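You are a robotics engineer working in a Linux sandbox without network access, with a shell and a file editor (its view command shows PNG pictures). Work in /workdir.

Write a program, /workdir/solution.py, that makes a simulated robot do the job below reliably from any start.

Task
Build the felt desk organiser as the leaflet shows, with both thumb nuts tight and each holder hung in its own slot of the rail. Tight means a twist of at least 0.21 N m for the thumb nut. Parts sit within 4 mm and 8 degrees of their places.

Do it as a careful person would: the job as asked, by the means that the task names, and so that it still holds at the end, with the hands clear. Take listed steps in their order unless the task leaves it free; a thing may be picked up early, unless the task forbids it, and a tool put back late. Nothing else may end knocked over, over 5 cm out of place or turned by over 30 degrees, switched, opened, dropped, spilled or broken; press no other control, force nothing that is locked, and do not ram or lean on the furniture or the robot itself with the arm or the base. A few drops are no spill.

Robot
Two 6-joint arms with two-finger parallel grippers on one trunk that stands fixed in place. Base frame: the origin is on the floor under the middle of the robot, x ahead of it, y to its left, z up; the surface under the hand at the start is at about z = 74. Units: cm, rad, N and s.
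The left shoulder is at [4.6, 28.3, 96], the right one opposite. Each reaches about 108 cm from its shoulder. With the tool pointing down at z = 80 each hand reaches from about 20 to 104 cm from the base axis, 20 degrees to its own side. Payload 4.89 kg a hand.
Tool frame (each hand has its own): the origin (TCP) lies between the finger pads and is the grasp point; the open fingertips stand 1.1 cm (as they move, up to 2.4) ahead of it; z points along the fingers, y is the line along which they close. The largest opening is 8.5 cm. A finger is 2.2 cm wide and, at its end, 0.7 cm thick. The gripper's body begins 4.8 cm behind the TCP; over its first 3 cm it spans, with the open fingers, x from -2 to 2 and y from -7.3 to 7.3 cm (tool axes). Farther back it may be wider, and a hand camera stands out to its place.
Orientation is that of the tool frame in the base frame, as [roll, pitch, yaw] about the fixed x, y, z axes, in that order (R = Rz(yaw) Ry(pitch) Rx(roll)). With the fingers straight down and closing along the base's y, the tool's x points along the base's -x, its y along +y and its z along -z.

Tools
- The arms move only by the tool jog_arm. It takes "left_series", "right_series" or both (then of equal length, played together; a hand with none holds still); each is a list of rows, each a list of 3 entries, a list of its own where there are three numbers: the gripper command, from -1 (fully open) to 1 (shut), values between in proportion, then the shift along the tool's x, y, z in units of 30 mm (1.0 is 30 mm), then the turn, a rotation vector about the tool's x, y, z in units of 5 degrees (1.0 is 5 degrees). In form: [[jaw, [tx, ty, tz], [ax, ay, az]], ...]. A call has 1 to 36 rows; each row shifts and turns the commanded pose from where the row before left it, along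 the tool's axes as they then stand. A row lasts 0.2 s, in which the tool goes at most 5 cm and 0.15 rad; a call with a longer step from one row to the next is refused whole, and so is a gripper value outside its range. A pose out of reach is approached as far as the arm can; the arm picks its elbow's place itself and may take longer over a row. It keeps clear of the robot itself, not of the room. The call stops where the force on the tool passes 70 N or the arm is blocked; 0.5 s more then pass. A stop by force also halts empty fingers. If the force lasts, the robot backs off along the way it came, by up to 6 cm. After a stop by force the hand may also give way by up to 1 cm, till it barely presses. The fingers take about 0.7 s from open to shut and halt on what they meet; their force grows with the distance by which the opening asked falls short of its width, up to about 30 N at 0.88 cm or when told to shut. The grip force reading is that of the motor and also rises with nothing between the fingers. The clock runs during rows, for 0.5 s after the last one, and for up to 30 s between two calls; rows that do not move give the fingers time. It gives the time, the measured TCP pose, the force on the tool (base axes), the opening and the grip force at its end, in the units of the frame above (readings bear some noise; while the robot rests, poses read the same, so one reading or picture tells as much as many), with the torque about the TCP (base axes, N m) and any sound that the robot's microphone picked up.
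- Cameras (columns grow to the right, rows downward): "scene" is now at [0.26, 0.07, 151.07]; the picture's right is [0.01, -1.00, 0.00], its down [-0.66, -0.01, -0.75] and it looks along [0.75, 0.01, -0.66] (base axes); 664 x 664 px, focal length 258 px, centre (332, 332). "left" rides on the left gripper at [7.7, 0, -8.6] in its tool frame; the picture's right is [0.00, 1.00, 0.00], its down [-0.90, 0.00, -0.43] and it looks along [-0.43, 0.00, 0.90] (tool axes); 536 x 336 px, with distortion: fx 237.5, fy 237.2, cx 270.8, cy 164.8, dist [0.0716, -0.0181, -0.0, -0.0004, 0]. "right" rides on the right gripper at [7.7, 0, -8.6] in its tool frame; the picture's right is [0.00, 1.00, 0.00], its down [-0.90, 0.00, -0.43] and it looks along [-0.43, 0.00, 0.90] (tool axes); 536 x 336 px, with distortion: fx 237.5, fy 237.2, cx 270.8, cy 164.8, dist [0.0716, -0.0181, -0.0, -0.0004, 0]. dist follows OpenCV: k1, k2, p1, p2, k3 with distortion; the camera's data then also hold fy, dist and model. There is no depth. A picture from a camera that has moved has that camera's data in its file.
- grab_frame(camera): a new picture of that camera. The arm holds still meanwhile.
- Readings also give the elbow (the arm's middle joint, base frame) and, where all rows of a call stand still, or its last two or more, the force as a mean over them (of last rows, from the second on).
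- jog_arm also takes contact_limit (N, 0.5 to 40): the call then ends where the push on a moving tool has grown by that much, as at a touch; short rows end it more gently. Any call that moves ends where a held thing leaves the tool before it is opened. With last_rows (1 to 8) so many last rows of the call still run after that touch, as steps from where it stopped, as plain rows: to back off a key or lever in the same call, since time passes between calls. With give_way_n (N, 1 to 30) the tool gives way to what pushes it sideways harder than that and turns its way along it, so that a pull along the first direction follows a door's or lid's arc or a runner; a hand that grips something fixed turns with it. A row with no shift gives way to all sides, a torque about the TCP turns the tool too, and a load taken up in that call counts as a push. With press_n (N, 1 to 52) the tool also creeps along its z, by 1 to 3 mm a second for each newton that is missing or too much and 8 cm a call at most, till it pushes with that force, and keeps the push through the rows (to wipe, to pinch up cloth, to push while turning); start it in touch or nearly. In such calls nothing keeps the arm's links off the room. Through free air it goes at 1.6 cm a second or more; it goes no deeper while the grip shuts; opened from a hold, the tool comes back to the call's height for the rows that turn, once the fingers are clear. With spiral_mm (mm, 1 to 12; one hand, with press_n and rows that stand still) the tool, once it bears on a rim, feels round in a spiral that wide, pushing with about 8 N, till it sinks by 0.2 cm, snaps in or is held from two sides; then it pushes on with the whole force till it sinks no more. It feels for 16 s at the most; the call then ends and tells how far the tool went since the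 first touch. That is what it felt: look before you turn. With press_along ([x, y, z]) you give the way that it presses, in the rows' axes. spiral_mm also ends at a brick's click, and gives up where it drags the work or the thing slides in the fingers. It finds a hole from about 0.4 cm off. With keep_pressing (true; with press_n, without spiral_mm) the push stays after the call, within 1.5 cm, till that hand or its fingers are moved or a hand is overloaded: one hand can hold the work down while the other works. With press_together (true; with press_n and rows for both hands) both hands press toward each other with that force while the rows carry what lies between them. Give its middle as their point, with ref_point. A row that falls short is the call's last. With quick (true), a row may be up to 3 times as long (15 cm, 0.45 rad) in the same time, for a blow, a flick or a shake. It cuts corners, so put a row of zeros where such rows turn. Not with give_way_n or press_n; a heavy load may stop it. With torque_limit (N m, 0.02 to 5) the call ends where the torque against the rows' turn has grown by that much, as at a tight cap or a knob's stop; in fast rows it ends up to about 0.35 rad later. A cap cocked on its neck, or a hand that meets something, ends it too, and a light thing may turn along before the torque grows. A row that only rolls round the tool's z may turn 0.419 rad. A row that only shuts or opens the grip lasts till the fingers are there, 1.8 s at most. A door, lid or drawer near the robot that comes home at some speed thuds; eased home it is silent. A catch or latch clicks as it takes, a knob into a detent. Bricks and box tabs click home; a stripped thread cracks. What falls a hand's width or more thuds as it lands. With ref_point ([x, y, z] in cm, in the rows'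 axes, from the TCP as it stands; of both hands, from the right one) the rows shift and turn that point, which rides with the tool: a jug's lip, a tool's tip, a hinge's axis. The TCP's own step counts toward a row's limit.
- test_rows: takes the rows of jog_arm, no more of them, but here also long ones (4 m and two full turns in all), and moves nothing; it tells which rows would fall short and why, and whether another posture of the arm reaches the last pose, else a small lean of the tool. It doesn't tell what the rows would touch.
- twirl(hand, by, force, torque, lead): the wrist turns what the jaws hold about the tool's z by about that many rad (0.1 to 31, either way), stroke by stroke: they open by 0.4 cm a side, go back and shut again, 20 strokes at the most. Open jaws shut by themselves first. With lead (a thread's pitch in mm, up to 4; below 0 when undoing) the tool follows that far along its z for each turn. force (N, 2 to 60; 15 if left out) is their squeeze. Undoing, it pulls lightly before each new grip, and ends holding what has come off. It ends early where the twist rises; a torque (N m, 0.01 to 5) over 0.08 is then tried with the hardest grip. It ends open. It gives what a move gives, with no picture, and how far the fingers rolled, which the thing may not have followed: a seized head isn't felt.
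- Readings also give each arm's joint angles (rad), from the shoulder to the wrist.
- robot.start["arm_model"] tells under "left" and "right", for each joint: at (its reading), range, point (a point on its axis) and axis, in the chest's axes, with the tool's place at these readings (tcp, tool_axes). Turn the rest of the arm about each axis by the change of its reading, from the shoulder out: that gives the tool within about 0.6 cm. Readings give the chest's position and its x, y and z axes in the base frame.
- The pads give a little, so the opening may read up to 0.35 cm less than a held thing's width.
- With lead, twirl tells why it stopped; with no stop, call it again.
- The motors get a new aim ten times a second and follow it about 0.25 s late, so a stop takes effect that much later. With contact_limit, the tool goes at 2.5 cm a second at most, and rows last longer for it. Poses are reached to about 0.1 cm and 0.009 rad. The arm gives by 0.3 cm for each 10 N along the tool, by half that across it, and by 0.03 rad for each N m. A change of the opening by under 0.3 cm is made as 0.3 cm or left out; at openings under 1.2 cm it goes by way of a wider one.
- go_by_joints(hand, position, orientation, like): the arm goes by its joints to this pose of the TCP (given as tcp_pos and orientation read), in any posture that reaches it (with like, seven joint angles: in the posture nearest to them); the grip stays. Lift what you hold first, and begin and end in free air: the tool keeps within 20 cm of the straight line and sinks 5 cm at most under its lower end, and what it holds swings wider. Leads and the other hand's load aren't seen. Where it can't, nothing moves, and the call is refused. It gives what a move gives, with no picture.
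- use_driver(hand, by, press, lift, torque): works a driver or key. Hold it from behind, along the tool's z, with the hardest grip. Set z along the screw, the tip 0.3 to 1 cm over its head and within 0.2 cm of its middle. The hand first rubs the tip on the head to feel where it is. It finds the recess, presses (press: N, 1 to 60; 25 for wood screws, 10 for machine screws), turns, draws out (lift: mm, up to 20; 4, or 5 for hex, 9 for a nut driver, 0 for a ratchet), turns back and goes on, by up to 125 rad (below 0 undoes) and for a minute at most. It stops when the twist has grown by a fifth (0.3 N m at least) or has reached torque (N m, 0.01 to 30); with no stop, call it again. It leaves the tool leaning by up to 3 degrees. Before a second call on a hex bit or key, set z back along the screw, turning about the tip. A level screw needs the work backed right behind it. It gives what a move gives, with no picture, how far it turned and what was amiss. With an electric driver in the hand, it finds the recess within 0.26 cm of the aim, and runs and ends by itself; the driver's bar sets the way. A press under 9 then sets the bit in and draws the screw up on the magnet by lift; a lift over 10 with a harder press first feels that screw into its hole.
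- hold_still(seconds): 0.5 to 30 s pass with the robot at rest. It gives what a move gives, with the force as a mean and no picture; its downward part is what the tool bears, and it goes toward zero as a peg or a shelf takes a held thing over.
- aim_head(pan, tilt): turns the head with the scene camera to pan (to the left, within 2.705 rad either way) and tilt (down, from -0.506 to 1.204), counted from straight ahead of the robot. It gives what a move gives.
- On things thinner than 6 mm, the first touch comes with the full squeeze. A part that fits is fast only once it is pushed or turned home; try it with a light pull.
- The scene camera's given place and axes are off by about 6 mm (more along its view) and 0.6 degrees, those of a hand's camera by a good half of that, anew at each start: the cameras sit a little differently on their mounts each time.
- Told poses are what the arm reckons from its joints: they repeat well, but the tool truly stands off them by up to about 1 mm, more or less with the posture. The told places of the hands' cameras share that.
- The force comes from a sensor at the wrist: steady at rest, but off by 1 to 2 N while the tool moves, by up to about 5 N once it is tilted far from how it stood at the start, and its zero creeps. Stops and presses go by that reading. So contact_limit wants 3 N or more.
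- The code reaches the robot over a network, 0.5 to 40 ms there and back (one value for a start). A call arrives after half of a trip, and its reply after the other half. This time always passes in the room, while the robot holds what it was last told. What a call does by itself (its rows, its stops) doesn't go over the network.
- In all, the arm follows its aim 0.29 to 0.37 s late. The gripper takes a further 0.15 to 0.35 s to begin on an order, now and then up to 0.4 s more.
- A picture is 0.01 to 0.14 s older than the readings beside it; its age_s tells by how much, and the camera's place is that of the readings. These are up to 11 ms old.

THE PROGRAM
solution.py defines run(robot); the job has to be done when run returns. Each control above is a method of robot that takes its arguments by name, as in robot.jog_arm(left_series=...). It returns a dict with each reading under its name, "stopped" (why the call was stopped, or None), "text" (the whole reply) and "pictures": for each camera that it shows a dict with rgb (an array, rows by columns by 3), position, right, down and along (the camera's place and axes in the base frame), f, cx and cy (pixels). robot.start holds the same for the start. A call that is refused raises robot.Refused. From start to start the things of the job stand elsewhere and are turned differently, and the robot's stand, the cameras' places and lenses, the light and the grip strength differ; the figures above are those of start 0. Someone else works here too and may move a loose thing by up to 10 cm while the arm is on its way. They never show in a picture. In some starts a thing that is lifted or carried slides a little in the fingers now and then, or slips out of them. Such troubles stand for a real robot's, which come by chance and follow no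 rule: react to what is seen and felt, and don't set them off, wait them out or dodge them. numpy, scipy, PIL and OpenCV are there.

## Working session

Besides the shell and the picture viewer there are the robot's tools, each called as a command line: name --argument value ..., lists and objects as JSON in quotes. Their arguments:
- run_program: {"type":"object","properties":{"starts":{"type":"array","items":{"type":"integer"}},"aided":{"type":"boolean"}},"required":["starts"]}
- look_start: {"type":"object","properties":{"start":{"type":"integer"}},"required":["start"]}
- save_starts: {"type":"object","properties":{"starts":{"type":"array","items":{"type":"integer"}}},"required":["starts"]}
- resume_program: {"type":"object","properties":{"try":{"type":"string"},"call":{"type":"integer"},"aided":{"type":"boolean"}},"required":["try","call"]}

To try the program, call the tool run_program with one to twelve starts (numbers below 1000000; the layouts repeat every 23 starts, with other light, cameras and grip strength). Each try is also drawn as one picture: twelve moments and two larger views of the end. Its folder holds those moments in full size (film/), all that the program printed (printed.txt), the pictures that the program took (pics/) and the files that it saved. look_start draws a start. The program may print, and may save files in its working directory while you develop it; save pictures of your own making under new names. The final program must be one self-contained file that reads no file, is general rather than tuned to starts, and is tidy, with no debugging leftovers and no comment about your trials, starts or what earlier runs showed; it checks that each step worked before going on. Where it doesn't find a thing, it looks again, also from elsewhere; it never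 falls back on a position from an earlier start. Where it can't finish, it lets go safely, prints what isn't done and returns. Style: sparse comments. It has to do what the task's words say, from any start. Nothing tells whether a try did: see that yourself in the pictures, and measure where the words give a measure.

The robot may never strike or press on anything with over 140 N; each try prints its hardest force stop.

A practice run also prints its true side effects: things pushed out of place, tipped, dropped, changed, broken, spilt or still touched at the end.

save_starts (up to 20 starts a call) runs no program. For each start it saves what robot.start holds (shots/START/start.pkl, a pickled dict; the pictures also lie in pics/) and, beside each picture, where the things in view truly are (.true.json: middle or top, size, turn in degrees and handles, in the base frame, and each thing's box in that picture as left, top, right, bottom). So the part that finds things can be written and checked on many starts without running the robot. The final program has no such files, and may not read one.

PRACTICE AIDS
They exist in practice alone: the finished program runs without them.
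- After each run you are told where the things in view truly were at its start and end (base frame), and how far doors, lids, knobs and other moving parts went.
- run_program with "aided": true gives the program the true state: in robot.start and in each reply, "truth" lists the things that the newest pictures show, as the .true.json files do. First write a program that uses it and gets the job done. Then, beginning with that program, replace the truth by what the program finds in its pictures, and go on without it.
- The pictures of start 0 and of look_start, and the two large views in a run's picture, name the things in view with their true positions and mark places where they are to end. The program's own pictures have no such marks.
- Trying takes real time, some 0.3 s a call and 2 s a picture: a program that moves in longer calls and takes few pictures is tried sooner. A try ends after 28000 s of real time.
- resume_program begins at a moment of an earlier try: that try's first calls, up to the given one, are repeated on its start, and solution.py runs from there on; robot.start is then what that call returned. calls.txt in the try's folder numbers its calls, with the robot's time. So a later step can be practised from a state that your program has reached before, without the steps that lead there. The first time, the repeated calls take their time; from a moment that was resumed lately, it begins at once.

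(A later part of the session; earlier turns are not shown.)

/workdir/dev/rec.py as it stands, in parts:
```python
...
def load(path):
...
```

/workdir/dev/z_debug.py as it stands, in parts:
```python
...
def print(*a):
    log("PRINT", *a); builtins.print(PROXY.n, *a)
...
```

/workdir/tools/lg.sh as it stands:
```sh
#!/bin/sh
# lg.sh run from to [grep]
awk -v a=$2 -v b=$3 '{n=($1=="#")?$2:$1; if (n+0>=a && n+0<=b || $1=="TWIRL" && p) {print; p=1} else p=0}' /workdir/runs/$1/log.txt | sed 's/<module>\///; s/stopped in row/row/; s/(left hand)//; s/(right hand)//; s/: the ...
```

```bash
cd /workdir; tools/lg.sh 021_start26 330 570 | grep -v TEST | sed 's/base moved[^e]*e[^e]*err/B err/' | cut -c1-250
```

```text
# 336 refit narrow panel n3 seen [0.6,0.5] moved [0.03,-0.07,0.11] 0.1deg err[0.06,-0.02,-0.02] yaw-88.4/91.0 tilt1.0/1 B err[-0.01,-0.02,0.04] yaw-88.1/-88.0 tilt0.1/0 off [-0.04,-0.19,6.59] 1
  337 t639 _run_code/insert l p[77.55,-2.27,95.1] F[-0.8,-0.1,-0.6] M[0.01,-0.12,0.04] w0.59
  338 t640 enter/settle l p[77.5,-2.06,94.79] F[0.1,-0.1,0.0] M[0.0,0.01,0.05] w0.59
  339 t642 enter/feel l p[77.49,-2.05,94.79] F[0.0,-0.4,-0.3] M[0.05,-0.01,0.04] w0.59
  340 t645 enter/lower l p[77.49,-2.15,93.75] F[0.0,-0.3,0.1] M[0.04,-0.01,0.05] w0.59
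  341 t646 insert/enter l p[77.47,-2.5,93.75] F[-0.2,2.4,0.0] M[-0.11,0.0,0.03] w0.59
  342 t651 enter/lower l p[77.52,-2.41,93.08] F[0.1,-0.3,-0.4] M[0.04,-0.01,0.06] w0.59
  343 t652 enter/feel l p[77.52,-2.41,93.07] F[-0.4,0.4,-0.4] M[-0.03,-0.07,0.05] w0.59
  344 t655 seat_down/lower l p[77.5,-2.24,89.23] F[0.3,0.4,-0.3] M[-0.05,0.04,0.05] w0.59
  345 t657 insert/seat_down l p[77.52,-2.28,88.82] F[-0.4,0.2,-0.4] M[-0.03,-0.06,0.03] w0.59
# 349 refit narrow panel n2 seen [0.46,0.53] moved [0.03,-0.18,0.03] 1.1deg err[0.08,-0.24,0.05] yaw-87.9/92.0 tilt1.0/0 B err[-0.06,-0.05,0.03] yaw-88.0/-88.0 tilt0.1/0 off [0.16,0.09,0.18] 1.
  350 t660 let_go/jaws l p[77.52,-2.28,88.83] F[0.0,0.2,-0.2] M[-0.02,-0.01,0.04] w1.66
  351 t662 let_go/back_off l p[77.51,-2.3,93.88] F[-0.2,-0.6,-0.6] M[0.09,-0.03,0.0] w1.66
# 353 refit narrow panel n2 seen [0.55,0.52] moved [-0.06,0.01,-0.08] 0.1deg err[0.02,-0.22,0.08] yaw-88.0/92.0 tilt1.0/0 B err[0.0,-0.03,0.02] yaw-87.9/-88.0 tilt0.1/0 off [0.16,-0.04,0.11] 1.0
# 353 plan top bar left mount cost 1.5 tool z[0.0,0.0,-1.0] x[-1.0,-0.0,-0.0] at [0.0,0.0,2.6]
  357 t672 take/travel l p[84.34,21.32,86.38] F[-0.3,0.2,-0.1] M[-0.02,-0.06,0.05] w1.66
  358 t673 take/jaws l p[84.34,21.32,86.37] F[0.1,0.0,0.4] M[0.02,0.01,0.06] w3.0
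# 359 refit top bar n1 seen [0.57] moved [-0.0,-0.0,-0.0] 0.0deg err[-0.01,0.12,0.0] yaw-0.0/0.0 tilt0.0/0
  360 t675 _run_code/take l p[84.62,21.43,81.63] F[0.0,-0.5,-0.1] M[0.08,0.0,0.04] w3.0
  361 t678 _run_code/take l p[84.63,21.43,76.62] F[0.0,-0.1,-0.1] M[0.0,0.0,0.05] w3.0
# 362 refit top bar n1 seen [0.38] moved [0.0,0.02,0.0] 0.0deg err[-0.01,0.14,0.0] yaw-0.0/0.0 tilt0.0/0
  363 t680 take/jaws l p[84.62,21.42,76.64] F[0.0,-0.7,0.3] M[0.12,-0.07,0.06] w2.18
  364 t682 insert/lift l p[84.63,21.42,78.63] F[-0.1,0.0,-1.8] M[0.03,-0.01,0.02] w2.18
  366 t688 insert/travel l p[77.17,-2.21,96.1] F[0.1,-0.4,-0.8] M[0.08,0.02,0.05] w2.18
# 373 refit top bar n3 seen [0.61,0.63] moved [0.05,-0.11,-0.06] 0.3deg err[0.02,-0.05,-0.07] yaw-88.2/-88.0 tilt0.9/1 B err[-0.02,-0.01,0.02] yaw-87.9/-88.0 tilt0.1/0 off [0.0,-0.33,3.27] 1.0
  374 t697 _run_code/insert l p[77.52,-2.24,96.04] F[-0.4,-0.4,-1.0] M[0.06,-0.07,0.05] w2.18
  375 t698 enter/settle l p[77.51,-2.25,95.13] F[-0.4,0.4,-0.8] M[-0.04,-0.08,0.04] w2.18
  376 t700 enter/feel l p[77.52,-2.25,95.15] F[-0.4,0.7,-0.6] M[-0.09,-0.07,0.05] w2.18
  377 t703 enter/lower l p[77.51,-2.24,94.06] F[0.4,-0.2,-1.1] M[0.07,-0.04,-0.02] w2.18
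  378 t705 enter/feel l p[77.51,-2.24,94.06] F[0.5,-0.5,-1.0] M[0.11,-0.02,-0.02] w2.18
  379 t706 insert/give_up l p[77.5,-2.24,96.03] F[-0.2,0.2,-1.7] M[-0.03,-0.05,0.04] w2.18
# 379 PRINT the top bar did not go in
# 379 plan top bar left mount cost 0.3 tool z[0.0,-0.0,-1.0] x[-0.04,1.0,-0.0] at [-0.1,-0.1,2.7]
# 386 refit top bar n3 seen [0.69,0.64] moved [0.02,0.06,0.08] 0.3deg err[0.08,0.01,0.04] yaw-87.9/-88.0 tilt0.2/0 B err[-0.01,0.05,0.01] yaw-87.9/-88.0 tilt0.0/0 off [0.02,0.04,3.28] 0.2
  387 t716 _run_code/insert l p[77.45,-2.24,95.98] F[0.4,-0.7,-1.4] M[0.12,0.05,0.03] w2.18
  388 t717 enter/settle l p[77.56,-2.24,94.95] F[-0.1,0.0,-1.0] M[0.0,-0.01,0.04] w2.18
  389 t718 enter/settle l p[77.56,-2.22,95.13] F[-0.1,-0.1,-0.3] M[0.02,-0.02,0.04] w2.18
  390 t719 enter/settle l p[77.55,-2.24,95.09] F[0.1,0.4,-1.1] M[-0.06,0.01,0.04] w2.18
  391 t721 enter/feel l p[77.56,-2.24,95.08] F[0.2,0.5,-1.2] M[-0.08,0.03,0.04] w2.18
  392 t724 enter/lower l p[77.58,-2.32,93.85] F[-0.3,-0.4,-0.5] M[0.07,-0.04,0.08] w2.18
  393 t726 enter/feel l p[77.59,-2.32,93.88] F[0.0,0.0,-0.5] M[0.01,0.0,0.07] w2.18
  394 t727 seat_down/lower l p[77.55,-2.25,93.36] F[0.9,-0.1,-0.5] M[0.12,-0.1,-0.13] w2.18
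  395 t729 insert/seat_down l p[77.52,-2.25,92.86] F[1.5,-0.1,0.0] M[0.09,-0.07,-0.17] w2.18
# 399 refit top bar n2 seen [0.51,0.63] moved [0.01,-0.06,-0.14] 0.2deg err[0.1,-0.08,-0.08] yaw-87.9/-88.0 tilt0.1/0 B err[-0.14,0.05,0.0] yaw-87.8/-88.0 tilt0.0/0 off [0.11,0.18,-0.03] 0.1
  400 t738 let_go/jaws l p[77.52,-2.26,92.86] F[0.1,0.0,0.3] M[0.01,0.0,0.06] w3.0
  401 t741 let_go/back_off l p[77.48,-2.24,97.82] F[0.2,0.4,-0.5] M[-0.06,0.02,0.03] w3.0
# 403 refit top bar n2 seen [0.52,0.67] moved [0.0,-0.01,-0.04] 0.2deg err[0.11,-0.08,-0.11] yaw-87.9/-88.0 tilt0.1/0 B err[-0.09,0.03,-0.0] yaw-87.8/-88.0 tilt0.0/0 off [0.1,0.14,-0.06] 0.1
# 403 plan first nut right set down cost 6.8 tool z[-0.0,0.0,-1.0] x[0.18,0.98,0.0] at [0.0,0.0,2.8]
  407 t751 take/travel r p[68.49,-24.2,86.79] F[-0.2,0.3,-0.3] M[-0.07,-0.07,0.0] w8.47
  408 t753 take/jaws r p[68.48,-24.21,86.8] F[0.1,0.5,0.2] M[-0.09,-0.02,0.01] w5.81
# 409 refit first nut n1 seen [0.76] moved [0.03,0.08,0.0] 0.0deg err[0.0,-0.02,-0.0] yaw169.5/-177.0 tilt0.0/0
  410 t755 _run_code/take r p[68.65,-24.13,81.83] F[0.1,0.4,0.1] M[-0.05,-0.02,0.01] w5.81
  411 t758 _run_code/take r p[68.67,-24.11,76.82] F[-0.1,0.7,0.5] M[-0.09,-0.06,0.02] w5.81
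# 412 refit first nut n1 seen [0.67] moved [-0.02,0.03,-0.0] 0.0deg err[-0.02,0.02,-0.0] yaw169.5/-177.0 tilt0.0/0
  413 t760 take/jaws r p[68.57,-24.1,76.85] F[-0.2,0.6,0.7] M[-0.08,-0.08,0.02] w2.74
  414 t762 _run_code/lift r p[68.64,-24.12,78.31] F[0.0,0.4,-0.4] M[-0.06,0.0,-0.01] w2.74
  416 t769 set_down/travel r p[64.42,23.45,78.82] F[-0.1,0.3,0.3] M[-0.04,-0.03,0.02] w2.74
# 417 refit first nut n1 seen [0.71] moved [0.02,-0.03,0.05] 0.1deg err[-0.07,-0.08,0.05] yaw-149.9/-136.0 tilt0.3/0
  418 t770 _run_code/set_down r p[64.53,23.56,77.42] F[-0.2,0.5,0.1] M[-0.06,-0.05,0.0] w2.74
  419 t773 _run_code/set_down r p[64.45,23.58,76.84] F[0.0,0.0,1.2] M[-0.03,-0.02,0.0] w2.74 STOP row 10  limit
  420 t774 let_go/jaws r p[64.45,23.59,76.84] F[0.3,0.9,0.4] M[-0.12,0.02,0.0] w3.63
  421 t777 let_go/back_off r p[64.45,23.56,81.8] F[-0.6,1.0,-0.3] M[-0.14,-0.09,0.0] w3.63
# 421 plan first nut left mount cost 1.9 tool z[-0.0,-0.0,-1.0] x[0.5,0.87,-0.0] at [0.0,0.0,2.8]
  425 t788 take/travel l p[64.46,23.5,86.84] F[0.9,-0.1,-0.1] M[0.0,0.13,0.04] w3.0
  426 t789 take/jaws l p[64.47,23.51,86.8] F[0.2,-0.2,-0.4] M[0.03,0.03,0.04] w5.81
# 427 refit first nut n1 seen [0.79] moved [0.1,0.11,0.0] 0.0deg err[0.06,0.05,0.0] yaw-149.9/-136.0 tilt0.0/0
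  428 t791 _run_code/take l p[64.61,23.67,81.88] F[0.6,0.1,0.4] M[0.0,0.07,0.06] w5.81
  429 t794 _run_code/take l p[64.6,23.68,76.79] F[-0.2,-0.5,0.0] M[0.06,-0.03,0.05] w5.81
# 430 refit first nut n1 seen [0.0] moved [-0.0,-0.0,-0.0] 0.0deg err[-7.44,4.65,0.0] yaw-149.9/-143.0 tilt0.0/0
  431 t797 miss/back_off l p[64.59,23.67,81.79] F[0.1,-0.1,-1.0] M[0.01,0.01,0.03] w5.81
# 431 PRINT the first nut was not where the fingers came down
# 450 confirm first nut True leaning False at [72.0,19.1,74.9] merit 0.58 err[-0.0,0.08,0.1] yaw-100.8/-143.0 tilt0.0/0
# 450 plan first nut left mount cost 2.1 tool z[0.0,-0.0,-1.0] x[-0.19,-0.98,0.0] at [0.0,0.0,2.8]
  452 t823 take/travel l p[72.05,19.06,86.96] F[-0.1,-0.3,-0.2] M[0.06,-0.02,0.04] w8.51
  453 t824 take/jaws l p[72.04,19.06,86.94] F[0.4,-0.1,-0.4] M[0.0,0.04,0.05] w5.81
# 454 refit first nut n1 seen [0.74] moved [0.0,-0.09,-0.1] 0.0deg err[0.0,-0.01,-0.0] yaw-100.8/-143.0 tilt0.0/0
  455 t826 _run_code/take l p[71.99,19.05,81.82] F[0.0,0.2,-0.6] M[-0.02,-0.01,0.04] w5.81
  456 t830 _run_code/take l p[71.95,18.98,76.81] F[0.2,-0.1,0.1] M[0.03,0.02,0.04] w5.81
# 457 refit first nut n1 seen [0.65] moved [-0.0,0.01,0.0] 0.0deg err[-0.0,0.01,0.0] yaw-100.8/-143.0 tilt0.0/0
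  458 t832 take/jaws l p[71.95,18.98,76.82] F[0.0,-0.2,0.4] M[0.04,-0.01,0.04] w2.74
  459 t834 insert/lift l p[71.94,18.96,79.8] F[-0.4,0.6,-0.4] M[-0.08,-0.08,0.03] w2.74
  461 t838 insert/travel l p[76.93,13.25,96.2] F[-0.4,0.0,0.4] M[0.01,-0.06,0.05] w2.74
# 469 refit first nut n3 seen [0.63,0.63] moved [-0.03,-0.02,0.05] 0.5deg err[0.0,-0.06,0.02] yaw-87.9/-131.0 tilt0.4/1 B err[-0.02,-0.06,0.05] yaw-87.8/-88.0 tilt0.1/0 off [-0.1,0.01,2.21] 0.4
  472 t856 _run_code/insert l p[76.93,13.14,96.17] F[-0.3,-0.1,-0.5] M[0.04,-0.04,0.03] w2.74
  473 t857 enter/settle l p[76.92,13.13,95.29] F[-0.4,0.5,-0.8] M[-0.06,-0.08,0.03] w2.74
  474 t859 enter/feel l p[76.91,13.13,95.29] F[-0.7,0.7,-0.7] M[-0.09,-0.12,0.03] w2.74
  475 t861 enter/lower l p[76.95,13.16,94.57] F[0.5,-0.2,-0.6] M[0.01,-0.03,0.06] w2.74 STOP row 10  limit
  476 t863 lower/feel l p[76.95,13.15,94.57] F[0.3,-0.4,-1.1] M[0.06,0.0,0.07] w2.74
  477 t864 enter/lower l p[76.95,13.15,94.57] F[0.3,-0.7,-0.8] M[0.08,-0.02,0.06] w2.74
  478 t865 enter/lower l p[76.94,13.15,94.57] F[0.7,-0.3,0.0] M[0.01,0.02,0.05] w2.74 STOP row 5  limit
  479 t867 lower/feel l p[76.94,13.15,94.57] F[0.4,-0.2,-0.5] M[0.0,0.01,0.06] w2.74
  480 t868 enter/lower l p[76.94,13.15,94.57] F[0.2,-0.3,-0.7] M[0.02,0.0,0.06] w2.74
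  481 t869 enter/lower l p[76.94,13.15,94.57] F[0.4,0.5,-0.3] M[0.02,0.04,0.07] w2.74 STOP row 4  limit
  482 t871 lower/feel l p[76.94,13.15,94.57] F[0.2,0.1,-0.4] M[0.02,0.02,0.07] w2.74
  483 t872 enter/lower l p[76.94,13.15,94.57] F[0.1,0.0,-0.4] M[0.03,0.0,0.07] w2.74
  484 t873 enter/lower l p[76.95,13.15,94.57] F[0.3,0.4,-0.2] M[0.01,0.02,0.04] w2.74 STOP row 5  limit
  485 t874 lower/feel l p[76.96,13.16,94.57] F[-3.5,0.5,0.2] M[0.15,0.13,0.06] w2.74
  486 t875 enter/lower l p[76.95,13.17,94.57] F[-1.3,2.8,0.0] M[0.08,0.01,0.06] w2.74
  487 t877 enter/lower l p[76.95,13.17,94.56] F[1.5,0.1,-0.4] M[0.08,0.12,0.05] w2.74 STOP row 5  limit
  488 t878 lower/feel l p[76.94,13.15,94.56] F[0.8,2.4,-0.2] M[0.13,0.08,0.06] w2.74
  489 t879 enter/lower l p[76.94,13.15,94.56] F[0.2,0.5,0.8] M[0.07,0.01,0.04] w2.74
  490 t939 insert/tighten l p[76.9,13.2,94.35] F[0.0,-0.3,-0.2] M[0.05,-0.02,0.03] w4.11
TWIRL clock: 938.9 | fingers rolled: 17.104 | strokes: 6
  491 t1006 insert/tighten l p[76.95,13.23,94.23] F[0.1,-0.3,0.1] M[0.05,0.0,0.02] w4.11
TWIRL clock: 1006.1 | fingers rolled: 15.708 | strokes: 6
  492 t1044 insert/tighten l p[76.94,13.24,94.18] F[-0.4,0.1,-0.4] M[-0.02,-0.06,0.01] w4.11 STOP the twist at the wrist rose to the torque asked for
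TWIRL clock: 1044.2 | fingers rolled: 5.271 | strokes: 4 | stopped: the twist at the wrist rose to the torque asked for
  493 t1057 insert/tighten l p[76.94,13.24,94.19] F[0.0,-0.1,-0.4] M[0.03,0.0,0.03] w4.14 STOP the twist at the wrist rose to the torque asked for
TWIRL clock: 1057.3 | fingers rolled: 0.0 | strokes: 2 | stopped: the twist at the wrist rose to the torque asked for
  498 t1064 let_go/jaws l p[76.93,13.25,94.19] F[0.0,-0.5,-0.5] M[0.05,0.0,0.03] w3.63
  499 t1066 let_go/back_off l p[76.95,13.18,99.17] F[0.3,-0.3,-0.9] M[0.05,0.03,0.03] w3.63
# 501 refit first nut n2 seen [0.56,0.65] moved [0.08,0.11,-0.15] 1.6deg err[0.08,0.05,-0.15] yaw-87.7/-178.0 tilt1.5/0 B err[-0.07,-0.17,0.05] yaw-87.9/-88.0 tilt0.1/0 off [-0.21,0.09,-0.16] 1.6
# 501 plan second nut right mount cost 1.9 tool z[-0.0,-0.0,-1.0] x[-0.91,0.42,0.0] at [-0.0,0.0,2.8]
  505 t1075 take/travel r p[91.94,-42.67,86.88] F[0.6,0.6,0.0] M[-0.07,0.05,-0.01] w8.51
  506 t1077 take/jaws r p[91.95,-42.67,86.85] F[0.6,0.5,0.1] M[-0.06,0.05,0.0] w5.85
# 507 refit second nut n1 seen [0.82] moved [-0.05,0.1,0.0] 0.1deg err[0.01,-0.05,0.0] yaw-174.5/-5.0 tilt0.0/0
  508 t1079 _run_code/take r p[91.91,-42.69,81.87] F[-0.3,0.7,0.2] M[-0.11,-0.07,-0.01] w5.85
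  509 t1082 _run_code/take r p[91.92,-42.7,76.79] F[0.5,0.2,-0.1] M[-0.03,0.06,0.0] w5.85
# 510 refit second nut n1 seen [0.73] moved [0.05,0.01,0.0] 0.0deg err[0.05,-0.04,0.0] yaw-174.5/-5.0 tilt0.0/0
  511 t1084 take/jaws r p[91.93,-42.7,76.81] F[0.2,0.4,-0.1] M[-0.04,0.02,0.01] w2.77
  512 t1086 insert/lift r p[91.9,-42.71,78.25] F[0.0,0.6,-0.9] M[-0.09,-0.02,-0.01] w2.77
  514 t1091 insert/travel r p[77.94,-18.05,96.28] F[0.2,0.2,-0.2] M[-0.02,-0.01,-0.02] w2.77
# 522 refit second nut n3 seen [0.59,0.62] moved [0.06,-0.07,0.06] 0.3deg err[0.02,-0.05,-0.01] yaw-57.8/111.0 tilt0.2/1 B err[-0.04,0.11,-0.06] yaw-87.8/-88.0 tilt0.1/0 off [0.38,-0.1,2.41] 0.2
  523 t1106 _run_code/insert r p[78.08,-17.68,96.06] F[-0.1,0.0,-0.1] M[0.02,-0.05,0.0] w2.77
  524 t1107 enter/settle r p[78.02,-17.69,95.21] F[0.2,0.4,-0.2] M[-0.06,-0.01,0.01] w2.77
  525 t1108 enter/settle r p[78.02,-17.68,95.11] F[0.1,0.7,-0.6] M[-0.08,-0.01,-0.01] w2.77
  526 t1110 enter/feel r p[78.02,-17.68,95.12] F[0.0,0.9,-0.4] M[-0.11,-0.03,-0.02] w2.77
  527 t1112 enter/lower r p[78.06,-17.71,94.58] F[0.3,0.0,1.0] M[0.01,0.04,0.02] w2.74 STOP row 8  limit
  528 t1113 lower/feel r p[78.07,-17.71,94.58] F[0.3,0.7,1.4] M[-0.07,0.16,0.02] w2.74
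  529 t1114 enter/lower r p[78.06,-17.71,94.58] F[0.7,0.3,0.5] M[0.0,0.15,0.02] w2.74
  530 t1116 enter/lower r p[78.06,-17.72,94.58] F[-0.5,0.4,1.7] M[-0.11,-0.02,0.0] w2.74 STOP row 5  limit
  531 t1117 lower/feel r p[78.06,-17.72,94.58] F[0.0,0.4,0.4] M[-0.05,-0.01,0.01] w2.74
  532 t1118 enter/lower r p[78.06,-17.72,94.58] F[-0.4,0.7,0.4] M[-0.1,-0.05,0.01] w2.74
  533 t1120 enter/lower r p[78.06,-17.71,94.58] F[0.2,0.5,0.5] M[-0.09,0.0,0.02] w2.74 STOP row 5  limit
  534 t1121 lower/feel r p[78.06,-17.71,94.58] F[-0.1,0.6,0.4] M[-0.09,-0.04,0.01] w2.74
  535 t1123 insert/give_up r p[77.97,-17.42,95.3] F[-0.4,6.7,-17.3] M[-0.07,-0.02,0.01] w2.74
# 535 PRINT the second nut did not go in
# 535 plan second nut right mount cost 0.9 tool z[-0.0,-0.01,-1.0] x[0.04,-1.0,0.0] at [-0.1,-0.0,2.8]
  537 t1125 insert/travel r p[78.16,-18.12,96.46] F[0.9,-10.6,-4.7] M[-0.33,0.02,-0.03] w2.74
# 548 PRINT the base is not where it was
# 564 PRINT the second nut slipped out of the right hand
```

```bash
cd /workdir; ls runs/021_start28 | grep -v "^ov_\|^refit\|^st_\|^confirm"; ls runs/021_start28/pics | tail -4; python - <<'E'
import pickle,glob
for r in ('021_start28','021_start32','021_start35'):
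    print(r); last=None
    for f in sorted(glob.glob(f'/workdir/runs/{r}/refit_*.pkl')):
        d=pickle.load(open(f,'rb'))
        z={t['name']:t['centre'][2] for t in d['truth'] or []}
        if 'rail' in d['mounted'] or d['part']=='rail' and d['with_base']:
            cur=(d['part'],)+tuple(z.get(k) for k in('wide felt panel','slotted rail','narrow felt panel'))
            if cur!=last and None not in cur[1:3]: print('  ',f[-8:-4],cur,end=';'); last=cur
    print()
E
```

```text
calls.txt
film
film.png
log.txt
pics
printed.txt
solution.py
820_left.json
820_left.png
821_right.json
821_right.png
021_start28
   0213 ('rail', 79.1, 92.6, 77.3);   0228 ('rail', 79.1, 84.0, 77.3);   0232 ('rail', 79.1, 83.9, 77.3);   0238 ('narrow panel', 79.1, 83.9, 77.3);   0252 ('narrow panel', 79.1, 83.9, 93.4);   0267 ('narrow panel', 79.1, 83.9, 87.7);   0271 ('narrow panel', 79.1, 83.9, 87.6);   0277 ('top bar', 79.1, 83.9, 87.6);   0497 ('first nut', 79.1, 83.9, 87.6);   0544 ('second nut', 79.1, 83.9, 87.6);   0594 ('cable hook', 79.1, 83.9, 87.6);   0638 ('cable hook', 79.0, 83.8, 87.5);   0642 ('cable hook', 79.1, 83.9, 87.6);   0648 ('marker pocket', 79.1, 83.9, 87.6);   0675 ('marker pocket', 79.0, 83.7, 87.4);   0681 ('clip dish', 79.0, 83.7, 87.4);   0705 ('clip dish', 78.9, 83.6, 87.3);   0715 ('pen cup', 78.9, 83.6, 87.3);   0760 ('pen cup', 79.1, 83.9, 87.6);   0764 ('pen cup', 79.0, 83.6, 87.4);
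021_start32
   0244 ('rail', 79.1, 92.6, 77.3);   0257 ('rail', 79.1, 83.9, 77.3);   0267 ('narrow panel', 79.1, 83.9, 77.3);   0281 ('narrow panel', 79.1, 83.9, 94.1);   0294 ('narrow panel', 79.1, 83.9, 87.7);   0298 ('narrow panel', 79.1, 83.9, 87.6);   0304 ('top bar', 79.1, 83.9, 87.6);   0636 ('first nut', 79.1, 83.9, 87.6);   0687 ('second nut', 79.1, 83.9, 87.6);   0739 ('cable hook', 79.1, 83.9, 87.6);   0789 ('cable hook', 79.0, 83.8, 87.5);   0793 ('cable hook', 79.1, 83.9, 87.6);   0799 ('marker pocket', 79.1, 83.9, 87.6);   0826 ('marker pocket', 79.0, 83.7, 87.4);   0836 ('clip dish', 79.0, 83.7, 87.4);   0886 ('clip dish', 79.0, 83.6, 87.3);   0890 ('clip dish', 78.9, 83.6, 87.3);   0896 ('pen cup', 78.9, 83.6, 87.3);   0939 ('pen cup', 79.0, 83.7, 87.4);   0943 ('pen cup', 79.0, 83.6, 87.4);
021_start35
   0386 ('rail', 79.1, 92.8, 77.3);   0401 ('rail', 79.1, 84.0, 77.3);   0405 ('rail', 79.1, 83.9, 77.3);   0411 ('narrow panel', 79.1, 83.9, 77.3);   0448 ('narrow panel', 79.1, 83.9, 93.4);   0462 ('narrow panel', 78.7, 83.1, 86.8);   0470 ('narrow panel', 79.1, 83.9, 94.0);   0484 ('narrow panel', 79.1, 83.9, 87.6);   0494 ('top bar', 79.1, 83.9, 87.6);   0551 ('first nut', 79.1, 83.9, 87.6);   0624 ('second nut', 79.1, 83.9, 87.6);   0697 ('cable hook', 79.1, 83.9, 87.6);   0736 ('marker pocket', 79.1, 83.9, 87.6);   0790 ('clip dish', 79.1, 83.9, 87.6);   0815 ('clip dish', 79.0, 83.8, 87.5);   0825 ('pen cup', 79.0, 83.8, 87.5);   0850 ('pen cup', 79.1, 83.9, 87.6);   0854 ('pen cup', 78.9, 83.6, 87.3);
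```

View /workdir/runs/021_start28/film.png

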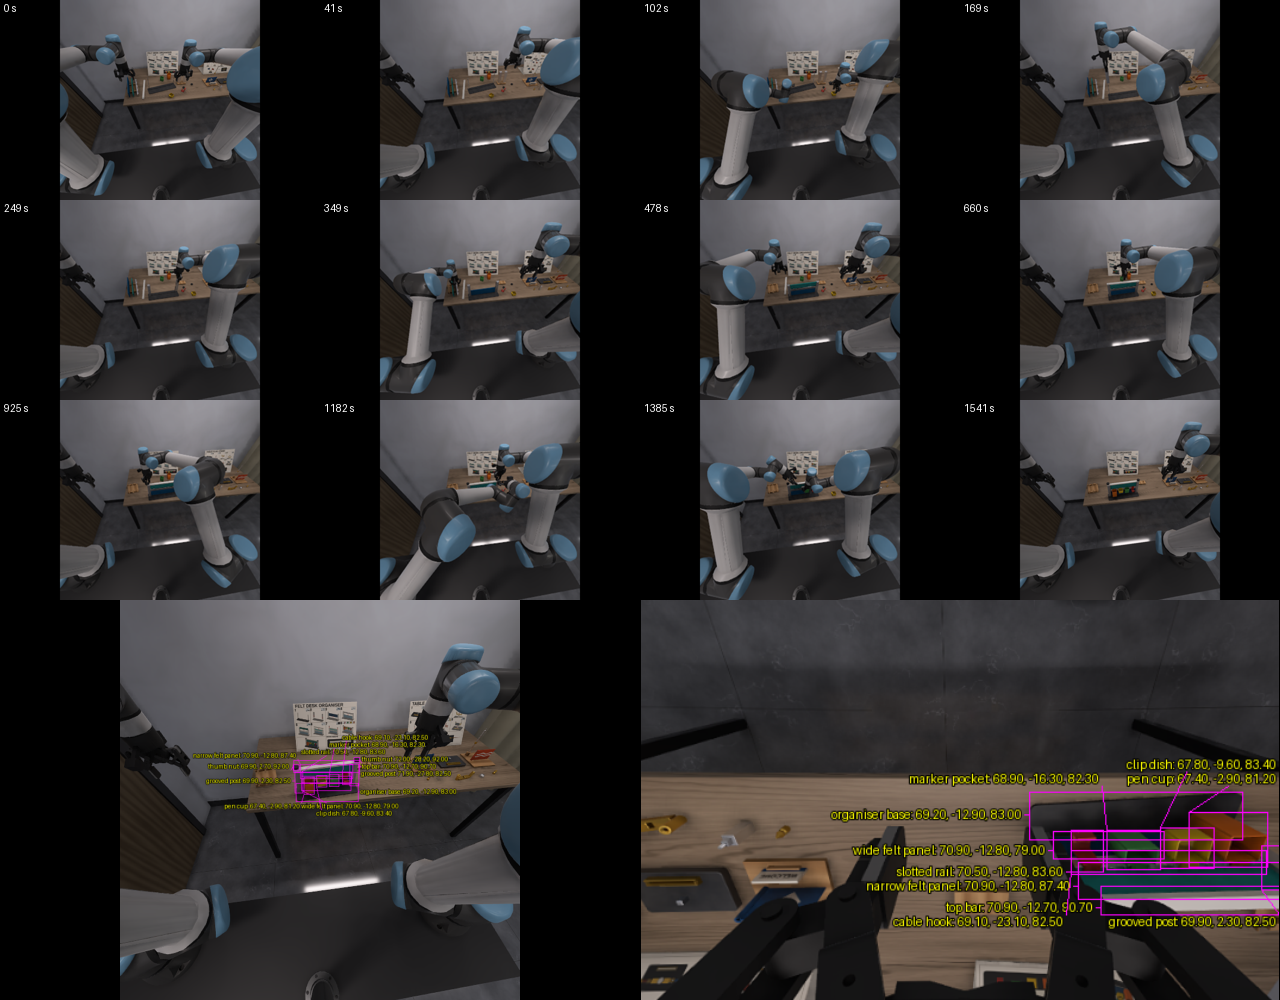

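```bash
cd /workdir; tools/lg.sh 021_start28 594 770 | grep -v TEST | sed 's/base moved[^e]*e[^e]*err/B err/' | cut -c1-200
```

```text
# 594 refit cable hook n1 seen [0.79] moved [0.04,0.11,0.0] 0.0deg err[-0.1,0.08,0.0] yaw145.9/146.0 tilt0.0/0
  595 t1251 _run_code/take r p[72.5,-37.38,81.58] F[0.4,0.0,0.4] M[0.01,0.07,0.03] w5.83
  596 t1254 _run_code/take r p[72.42,-37.32,76.63] F[0.3,0.3,0.6] M[-0.04,0.06,0.04] w5.83
# 597 refit cable hook n1 seen [0.61] moved [0.04,0.04,0.0] 0.0deg err[-0.06,0.11,0.0] yaw145.9/146.0 tilt0.0/0
  598 t1256 take/jaws r p[72.43,-37.32,76.64] F[0.2,-0.2,0.8] M[0.04,0.03,0.03] w2.79
  599 t1258 _run_code/lift r p[72.43,-37.32,78.11] F[0.2,0.0,-0.2] M[0.02,0.04,0.03] w2.79
  601 t1263 set_down/travel r p[83.62,-23.66,78.61] F[0.2,0.3,0.8] M[-0.02,0.06,0.04] w2.79
# 602 refit cable hook n1 seen [0.77] moved [-0.13,-0.02,0.16] 0.8deg err[-0.11,-0.04,0.19] yaw150.0/150.0 tilt0.8/0
  603 t1264 _run_code/set_down r p[83.72,-23.64,77.07] F[0.3,-0.3,0.7] M[0.06,0.06,0.03] w2.79
  604 t1266 _run_code/set_down r p[83.72,-23.64,76.66] F[0.0,-0.3,2.5] M[0.07,0.03,0.04] w2.79 STOP row 9  limit
  605 t1268 let_go/jaws r p[83.72,-23.64,76.66] F[0.2,-0.1,0.9] M[0.03,0.06,0.03] w3.59
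  606 t1270 let_go/back_off r p[83.8,-23.52,81.68] F[0.0,-0.3,0.5] M[0.07,0.01,0.02] w3.59
# 606 plan cable hook right mount cost 2.1 tool z[-0.13,-0.22,-0.97] x[0.48,0.84,-0.26] at [0.0,-3.0,2.8]
  608 t1278 take/travel r p[85.95,-19.66,86.41] F[0.3,0.3,0.7] M[0.0,0.06,0.04] w3.59
  609 t1279 take/jaws r p[85.96,-19.66,86.42] F[0.2,0.1,0.9] M[0.04,0.03,0.05] w5.79
# 610 refit cable hook n1 seen [0.83] moved [0.06,-0.03,0.0] 0.1deg err[-0.05,-0.05,0.0] yaw150.0/150.0 tilt0.0/0
  611 t1281 _run_code/take r p[85.3,-20.75,81.71] F[0.0,-0.2,0.7] M[0.08,0.02,0.05] w5.79
  612 t1284 _run_code/take r p[84.71,-21.93,76.78] F[0.2,0.3,1.2] M[0.03,0.03,0.04] w5.79
# 613 refit cable hook n1 seen [0.54] moved [-0.01,-0.06,0.0] 0.0deg err[-0.07,-0.1,0.0] yaw150.0/150.0 tilt0.0/0
  614 t1286 take/jaws r p[84.61,-21.9,76.79] F[0.3,0.4,0.9] M[0.01,0.05,0.04] w2.79
  615 t1287 insert/lift r p[84.64,-21.94,78.25] F[-0.1,0.0,-0.1] M[0.02,0.02,0.04] w2.79
  617 t1295 insert/travel r p[65.5,-23.1,85.87] F[-0.4,0.1,0.0] M[0.01,-0.04,0.03] w2.79
  618 t1296 insert/travel r p[65.93,-23.17,85.36] F[-0.4,0.4,0.7] M[-0.04,-0.02,0.02] w2.79
# 625 refit cable hook n3 seen [0.62,0.65] moved [0.05,0.1,0.07] 1.9deg err[0.03,0.07,0.04] yaw-85.7/-85.0 tilt1.7/0 B err[-0.16,0.11,0.03] yaw-85.8/-86.0 tilt0.1/0 off [-0.15,-1.39,2.3] 1.6
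  626 t1310 _run_code/insert r p[66.02,-23.29,85.23] F[0.0,-0.3,0.0] M[0.07,0.03,0.05] w2.79
  627 t1311 enter/settle r p[67.27,-23.21,84.95] F[-1.3,0.5,0.1] M[0.0,0.02,0.02] w2.79
  628 t1312 enter/settle r p[67.29,-23.22,84.99] F[-2.8,0.2,-0.8] M[0.02,0.09,0.0] w2.79
  629 t1314 enter/feel r p[67.31,-23.23,85.02] F[-2.8,-0.1,-0.4] M[0.03,0.09,0.0] w2.79
  630 t1316 enter/lower r p[67.29,-23.19,84.53] F[-0.5,0.1,0.4] M[0.0,0.09,0.02] w2.79 STOP row 10  limit
  631 t1318 lower/feel r p[67.31,-23.21,84.53] F[-2.7,-0.1,0.3] M[0.02,0.1,0.0] w2.79
  632 t1318 enter/lower r p[67.31,-23.21,84.53] F[-2.7,0.0,0.8] M[-0.02,0.11,-0.01] w2.79
  633 t1321 enter/lower r p[67.31,-23.19,84.01] F[-3.6,-0.3,0.2] M[0.05,0.08,0.0] w2.79
  634 t1323 insert/seat_down r p[67.35,-23.17,83.17] F[-3.2,-0.1,1.1] M[0.02,0.03,0.01] w2.79
# 638 refit cable hook n2 seen [0.69,0.71] moved [-0.08,-0.0,0.03] 0.6deg err[-0.03,0.13,0.12] yaw-86.0/-85.0 tilt0.4/2 B err[-0.15,0.11,0.03] yaw-86.0/-86.0 tilt0.1/0 off [0.0,-0.03,0.17] 0.3
  639 t1327 let_go/jaws r p[67.46,-23.19,83.14] F[0.0,0.2,0.8] M[-0.02,0.04,0.03] w3.59
  640 t1329 let_go/back_off r p[65.98,-23.26,87.9] F[0.1,0.0,-0.7] M[0.04,0.01,0.03] w3.59
# 642 refit cable hook n2 seen [0.75,0.73] moved [0.08,-0.01,-0.24] 2.5deg err[-0.04,0.13,0.0] yaw-86.1/-86.0 tilt2.1/4 B err[-0.17,0.12,0.03] yaw-86.0/-86.0 tilt0.1/0 off [0.02,0.07,-0.06] 2.2
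# 642 plan marker pocket right mount cost 1.6 tool z[0.21,-0.15,-0.97] x[-0.78,0.58,-0.26] at [0.0,-2.5,2.9]
  646 t1338 take/travel r p[93.12,-12.82,86.66] F[-0.2,0.0,0.8] M[0.04,0.02,0.05] w3.59
  647 t1339 take/jaws r p[93.13,-12.82,86.63] F[-0.3,-0.1,0.2] M[0.05,-0.01,0.06] w7.6
# 648 refit marker pocket n1 seen [0.71] moved [-0.04,0.03,0.0] 0.0deg err[-0.03,0.0,0.05] yaw-126.6/-127.0 tilt0.0/0
  649 t1342 _run_code/take r p[94.09,-13.4,81.71] F[0.0,0.1,1.0] M[0.02,0.06,0.05] w7.6
  650 t1345 _run_code/take r p[95.04,-14.25,76.91] F[0.1,0.6,0.5] M[-0.03,0.05,0.04] w7.6
# 651 refit marker pocket n1 seen [0.53] moved [0.09,-0.04,-0.0] 0.1deg err[0.06,-0.04,0.05] yaw-126.7/-127.0 tilt0.0/0
  652 t1347 take/jaws r p[95.05,-14.26,76.94] F[-0.3,0.3,1.2] M[0.01,0.01,0.04] w4.6
  653 t1348 insert/lift r p[95.1,-14.28,78.41] F[0.3,0.5,-0.6] M[-0.05,0.06,0.02] w4.6
  655 t1356 insert/travel r p[66.1,-16.44,84.9] F[-0.5,-0.1,-0.2] M[0.03,-0.04,0.04] w4.6
# 662 refit marker pocket n3 seen [0.64,0.66] moved [0.14,0.06,-0.09] 0.9deg err[0.04,0.05,0.05] yaw-86.1/-86.0 tilt0.9/2 B err[-0.18,0.05,0.04] yaw-85.9/-86.0 tilt0.1/0 off [-0.09,-1.05,2.04] 0
  663 t1369 _run_code/insert r p[65.89,-16.5,85.14] F[0.2,0.1,-0.1] M[0.0,0.04,0.03] w4.6
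  664 t1370 enter/settle r p[67.12,-16.46,84.83] F[-0.1,0.3,-0.7] M[-0.02,-0.03,0.02] w4.6
  665 t1371 enter/feel r p[67.13,-16.47,84.83] F[0.0,0.4,-0.8] M[-0.02,-0.01,0.02] w4.6
  666 t1375 enter/lower r p[67.15,-16.45,83.69] F[0.3,-0.3,0.5] M[0.08,0.06,0.05] w4.6
  667 t1376 insert/seat_down r p[67.15,-16.47,83.07] F[0.4,-0.1,-0.2] M[0.03,0.03,0.03] w4.6
# 671 refit marker pocket n2 seen [0.6,0.47] moved [-0.01,0.02,-0.02] 0.2deg err[-0.01,0.03,0.02] yaw-85.6/-86.0 tilt0.1/1 B err[-0.2,-0.0,0.05] yaw-85.9/-86.0 tilt0.1/0 off [-0.03,0.03,0.2] 0.3
  672 t1385 let_go/jaws r p[67.15,-16.47,83.06] F[0.5,-0.2,0.1] M[0.05,0.07,0.04] w5.4
  673 t1387 let_go/back_off r p[65.73,-16.53,87.89] F[0.4,0.0,-0.2] M[0.02,0.05,0.03] w5.4
# 675 refit marker pocket n2 seen [0.6,0.63] moved [0.08,-0.02,-0.53] 4.3deg err[-0.02,0.0,0.02] yaw-87.0/-86.0 tilt4.1/4 B err[-0.2,0.06,0.05] yaw-86.1/-86.0 tilt0.1/0 off [0.06,0.12,-0.34] 4.3
# 675 plan clip dish right mount cost 1.9 tool z[0.0,0.26,-0.97] x[-0.0,-0.97,-0.26] at [0.0,-2.2,2.6]
  679 t1396 take/travel r p[65.99,-49.93,86.07] F[0.6,-0.1,0.1] M[0.03,0.07,0.05] w5.4
  680 t1397 take/jaws r p[65.99,-49.93,86.06] F[0.5,0.1,-0.1] M[0.02,0.07,0.05] w7.6
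# 681 refit clip dish n1 seen [0.67] moved [-0.04,-0.03,-0.0] 0.0deg err[-0.14,0.14,-0.0] yaw0.0/0.0 tilt0.0/0
  682 t1399 _run_code/take r p[65.96,-48.58,81.4] F[0.5,-0.8,0.2] M[0.11,0.05,0.06] w7.6
  683 t1402 _run_code/take r p[65.98,-47.29,76.64] F[0.0,-0.6,0.1] M[0.1,-0.01,0.04] w7.6
# 684 refit clip dish n1 seen [0.59] moved [0.05,0.12,-0.0] 0.1deg err[-0.09,0.26,-0.0] yaw0.2/0.0 tilt0.0/0
  685 t1403 take/settle r p[65.98,-47.21,76.55] F[-0.1,-1.2,0.1] M[0.18,-0.03,0.04] w7.6
  686 t1405 take/jaws r p[65.98,-47.21,76.55] F[-0.2,-1.0,0.1] M[0.15,-0.04,0.04] w4.6
  687 t1406 insert/lift r p[65.97,-47.17,78.07] F[0.3,-1.0,-0.9] M[0.18,0.03,0.03] w4.6
  689 t1413 insert/travel r p[65.86,-9.77,87.0] F[-0.9,0.0,-0.3] M[0.03,-0.11,0.03] w4.6
# 696 refit clip dish n3 seen [0.57,0.66] moved [-0.2,0.08,0.11] 0.8deg err[-0.04,0.07,0.1] yaw-85.8/-86.0 tilt0.7/0 B err[-0.13,0.14,0.03] yaw-86.1/-86.0 tilt0.1/0 off [0.07,-1.45,2.34] 0.7
  697 t1425 _run_code/insert r p[66.05,-9.67,86.83] F[-0.6,0.0,-0.1] M[0.02,-0.07,0.03] w4.6
  698 t1426 enter/settle r p[67.36,-9.6,86.65] F[-1.5,0.2,0.4] M[-0.04,-0.06,0.0] w4.6
  699 t1428 enter/feel r p[67.36,-9.6,86.67] F[-1.5,0.1,0.4] M[0.0,-0.07,0.03] w4.6
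  700 t1431 enter/lower r p[67.3,-9.61,85.54] F[-0.1,0.2,0.2] M[0.01,0.04,0.04] w4.6
  701 t1433 insert/seat_down r p[67.32,-9.59,84.85] F[-0.2,0.3,0.4] M[-0.02,0.0,0.03] w4.6
# 705 refit clip dish n2 seen [0.54,0.62] moved [-0.05,-0.01,0.06] 0.0deg err[-0.1,0.12,0.12] yaw-86.4/-87.0 tilt0.1/1 B err[-0.14,0.11,-0.02] yaw-86.1/-86.0 tilt0.1/0 off [-0.01,-0.08,0.31] 0.
  706 t1436 let_go/jaws r p[67.32,-9.59,84.85] F[-0.2,0.2,0.3] M[0.0,-0.01,0.04] w5.47
  707 t1439 let_go/back_off r p[66.0,-9.67,89.61] F[0.1,0.7,-0.1] M[-0.08,0.03,0.01] w5.47
# 709 refit clip dish n2 seen [0.52,0.69] moved [0.02,-0.05,-0.63] 2.6deg err[-0.08,0.06,0.11] yaw-86.7/-86.0 tilt2.6/4 B err[-0.23,0.1,-0.03] yaw-86.6/-86.0 tilt0.1/0 off [0.05,0.0,-0.31] 2.7
# 709 plan pen cup right set down cost 7.9 tool z[0.26,0.03,-0.97] x[-0.96,-0.1,-0.26] at [0.4,-1.7,7.9]
  713 t1447 take/travel r p[96.27,-25.45,91.52] F[-0.4,0.2,0.5] M[0.0,-0.03,0.03] w5.47
  714 t1448 take/jaws r p[96.27,-25.44,91.51] F[0.1,0.4,0.2] M[-0.02,0.03,0.02] w7.88
# 715 refit pen cup n1 seen [0.67] moved [-0.09,0.07,-0.0] 0.1deg err[-0.1,0.05,0.05] yaw-174.0/-174.0 tilt0.0/0
  716 t1450 _run_code/take r p[97.35,-25.02,86.71] F[-0.5,0.2,0.4] M[0.01,-0.05,0.03] w7.88
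  717 t1453 _run_code/take r p[98.68,-24.84,81.88] F[0.2,-0.4,0.6] M[0.07,0.07,0.05] w7.88
# 718 refit pen cup n1 seen [0.6] moved [0.04,-0.01,0.0] 0.1deg err[-0.06,0.05,0.05] yaw-174.1/-174.0 tilt0.0/0
  719 t1456 take/jaws r p[98.67,-24.84,81.89] F[0.1,-0.1,0.7] M[0.04,0.05,0.06] w4.92
  720 t1457 _run_code/lift r p[98.7,-24.84,83.32] F[0.4,0.3,-0.8] M[-0.02,0.05,0.02] w4.92
  722 t1460 set_down/travel r p[91.66,-23.71,83.91] F[0.1,-0.6,-0.1] M[0.09,0.01,0.06] w4.92
# 723 refit pen cup n1 seen [0.68] moved [-0.01,0.03,0.03] 0.3deg err[-0.12,0.01,0.12] yaw-120.3/-120.0 tilt0.7/0
  724 t1462 _run_code/set_down r p[91.61,-23.56,82.41] F[0.0,-0.3,0.2] M[0.04,0.0,0.05] w4.92
  725 t1465 _run_code/set_down r p[91.59,-23.53,81.93] F[-0.3,-0.4,1.3] M[0.07,-0.06,0.04] w4.92 STOP row 10  limit
  726 t1466 let_go/jaws r p[91.59,-23.53,81.93] F[-0.1,-0.6,0.4] M[0.09,0.0,0.05] w5.72
  727 t1468 let_go/back_off r p[90.94,-24.7,86.72] F[-0.3,-0.3,-0.2] M[0.05,-0.06,0.01] w5.72
# 727 plan pen cup right mount cost 2.2 tool z[0.22,-0.13,-0.97] x[-0.84,0.48,-0.26] at [0.0,-2.3,6.9]
  729 t1472 take/travel r p[88.94,-21.55,90.56] F[0.3,-0.2,0.1] M[0.04,0.06,0.03] w5.72
  730 t1474 take/jaws r p[88.94,-21.54,90.56] F[0.1,0.2,0.2] M[0.01,0.04,0.03] w7.6
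# 731 refit pen cup n1 seen [0.68] moved [0.01,0.02,-0.0] 0.0deg err[-0.12,0.08,0.05] yaw-119.8/-120.0 tilt0.0/0
  732 t1476 _run_code/take r p[90.14,-22.17,85.77] F[-0.4,0.5,0.2] M[-0.02,-0.03,0.05] w7.6
  733 t1479 _run_code/take r p[91.25,-22.87,80.98] F[-0.2,0.2,0.8] M[0.0,0.01,0.06] w7.6
# 734 refit pen cup n1 seen [0.52] moved [0.04,0.0,0.0] 0.0deg err[-0.08,0.08,0.05] yaw-119.8/-120.0 tilt0.0/0
  735 t1481 take/jaws r p[91.25,-22.87,80.99] F[-0.4,0.2,1.0] M[0.02,0.0,0.06] w4.6
  736 t1482 insert/lift r p[91.24,-22.82,82.4] F[0.3,0.4,0.1] M[-0.02,0.07,0.02] w4.6
  738 t1491 insert/travel r p[63.24,-3.97,88.05] F[-0.3,0.1,0.4] M[0.01,-0.02,0.04] w4.6
  739 t1492 insert/travel r p[65.36,-2.8,86.78] F[-0.6,0.5,0.0] M[-0.04,-0.07,0.02] w4.6
# 746 refit pen cup n3 seen [0.6,0.58] moved [-0.01,0.04,0.02] 0.5deg err[-0.14,0.05,0.12] yaw-86.9/-87.0 tilt0.7/0 B err[-0.16,0.02,0.03] yaw-86.2/-86.0 tilt0.1/0 off [-0.17,-1.25,1.98] 1.0
  747 t1503 _run_code/insert r p[65.34,-2.97,87.01] F[0.1,0.2,-0.4] M[-0.02,0.03,0.04] w4.6
  748 t1504 enter/settle r p[66.61,-2.92,86.8] F[-1.1,0.0,0.1] M[-0.02,-0.04,0.01] w4.6
  749 t1505 enter/settle r p[66.61,-2.91,86.81] F[-2.5,0.0,0.9] M[0.01,0.06,0.1] w4.6
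  750 t1507 enter/feel r p[66.61,-2.92,86.81] F[-2.6,0.0,0.7] M[0.02,0.06,0.1] w4.6
  751 t1510 enter/lower r p[66.61,-2.89,85.89] F[-1.7,0.2,0.7] M[0.0,0.01,0.07] w4.6 STOP row 13  limit
  752 t1512 lower/feel r p[66.63,-2.89,85.88] F[-3.5,0.0,0.9] M[0.02,0.02,0.11] w4.6
  753 t1512 enter/lower r p[66.63,-2.89,85.88] F[-3.2,-0.1,0.5] M[0.03,0.06,0.12] w4.6
  754 t1514 enter/lower r p[66.63,-2.97,85.72] F[-2.9,1.0,1.0] M[0.01,0.04,0.12] w4.6
  755 t1516 insert/seat_down r p[66.61,-2.96,85.02] F[-3.3,0.2,1.1] M[-0.01,0.05,0.12] w4.6
# 760 refit pen cup n2 seen [0.55,0.49] moved [-0.08,0.01,-0.0] 0.3deg err[-0.19,0.04,0.12] yaw-86.4/-87.0 tilt0.1/1 B err[-0.11,0.04,0.04] yaw-86.3/-86.0 tilt0.1/0 off [0.04,-0.18,0.18] 0.1
  761 t1529 let_go/jaws r p[66.71,-2.96,85.0] F[-0.4,0.2,0.4] M[0.0,-0.03,0.04] w5.47
  762 t1532 let_go/back_off r p[65.43,-3.07,89.82] F[0.0,0.2,0.4] M[-0.01,0.01,0.04] w5.47
# 764 refit pen cup n2 seen [0.61,0.58] moved [0.16,-0.0,-0.53] 2.4deg err[-0.13,0.04,0.1] yaw-86.3/-86.0 tilt2.4/4 B err[-0.25,0.04,0.05] yaw-86.7/-86.0 tilt0.1/0 off [0.08,0.04,-0.36] 2.5
# 768 PRINT The organiser is built.
```

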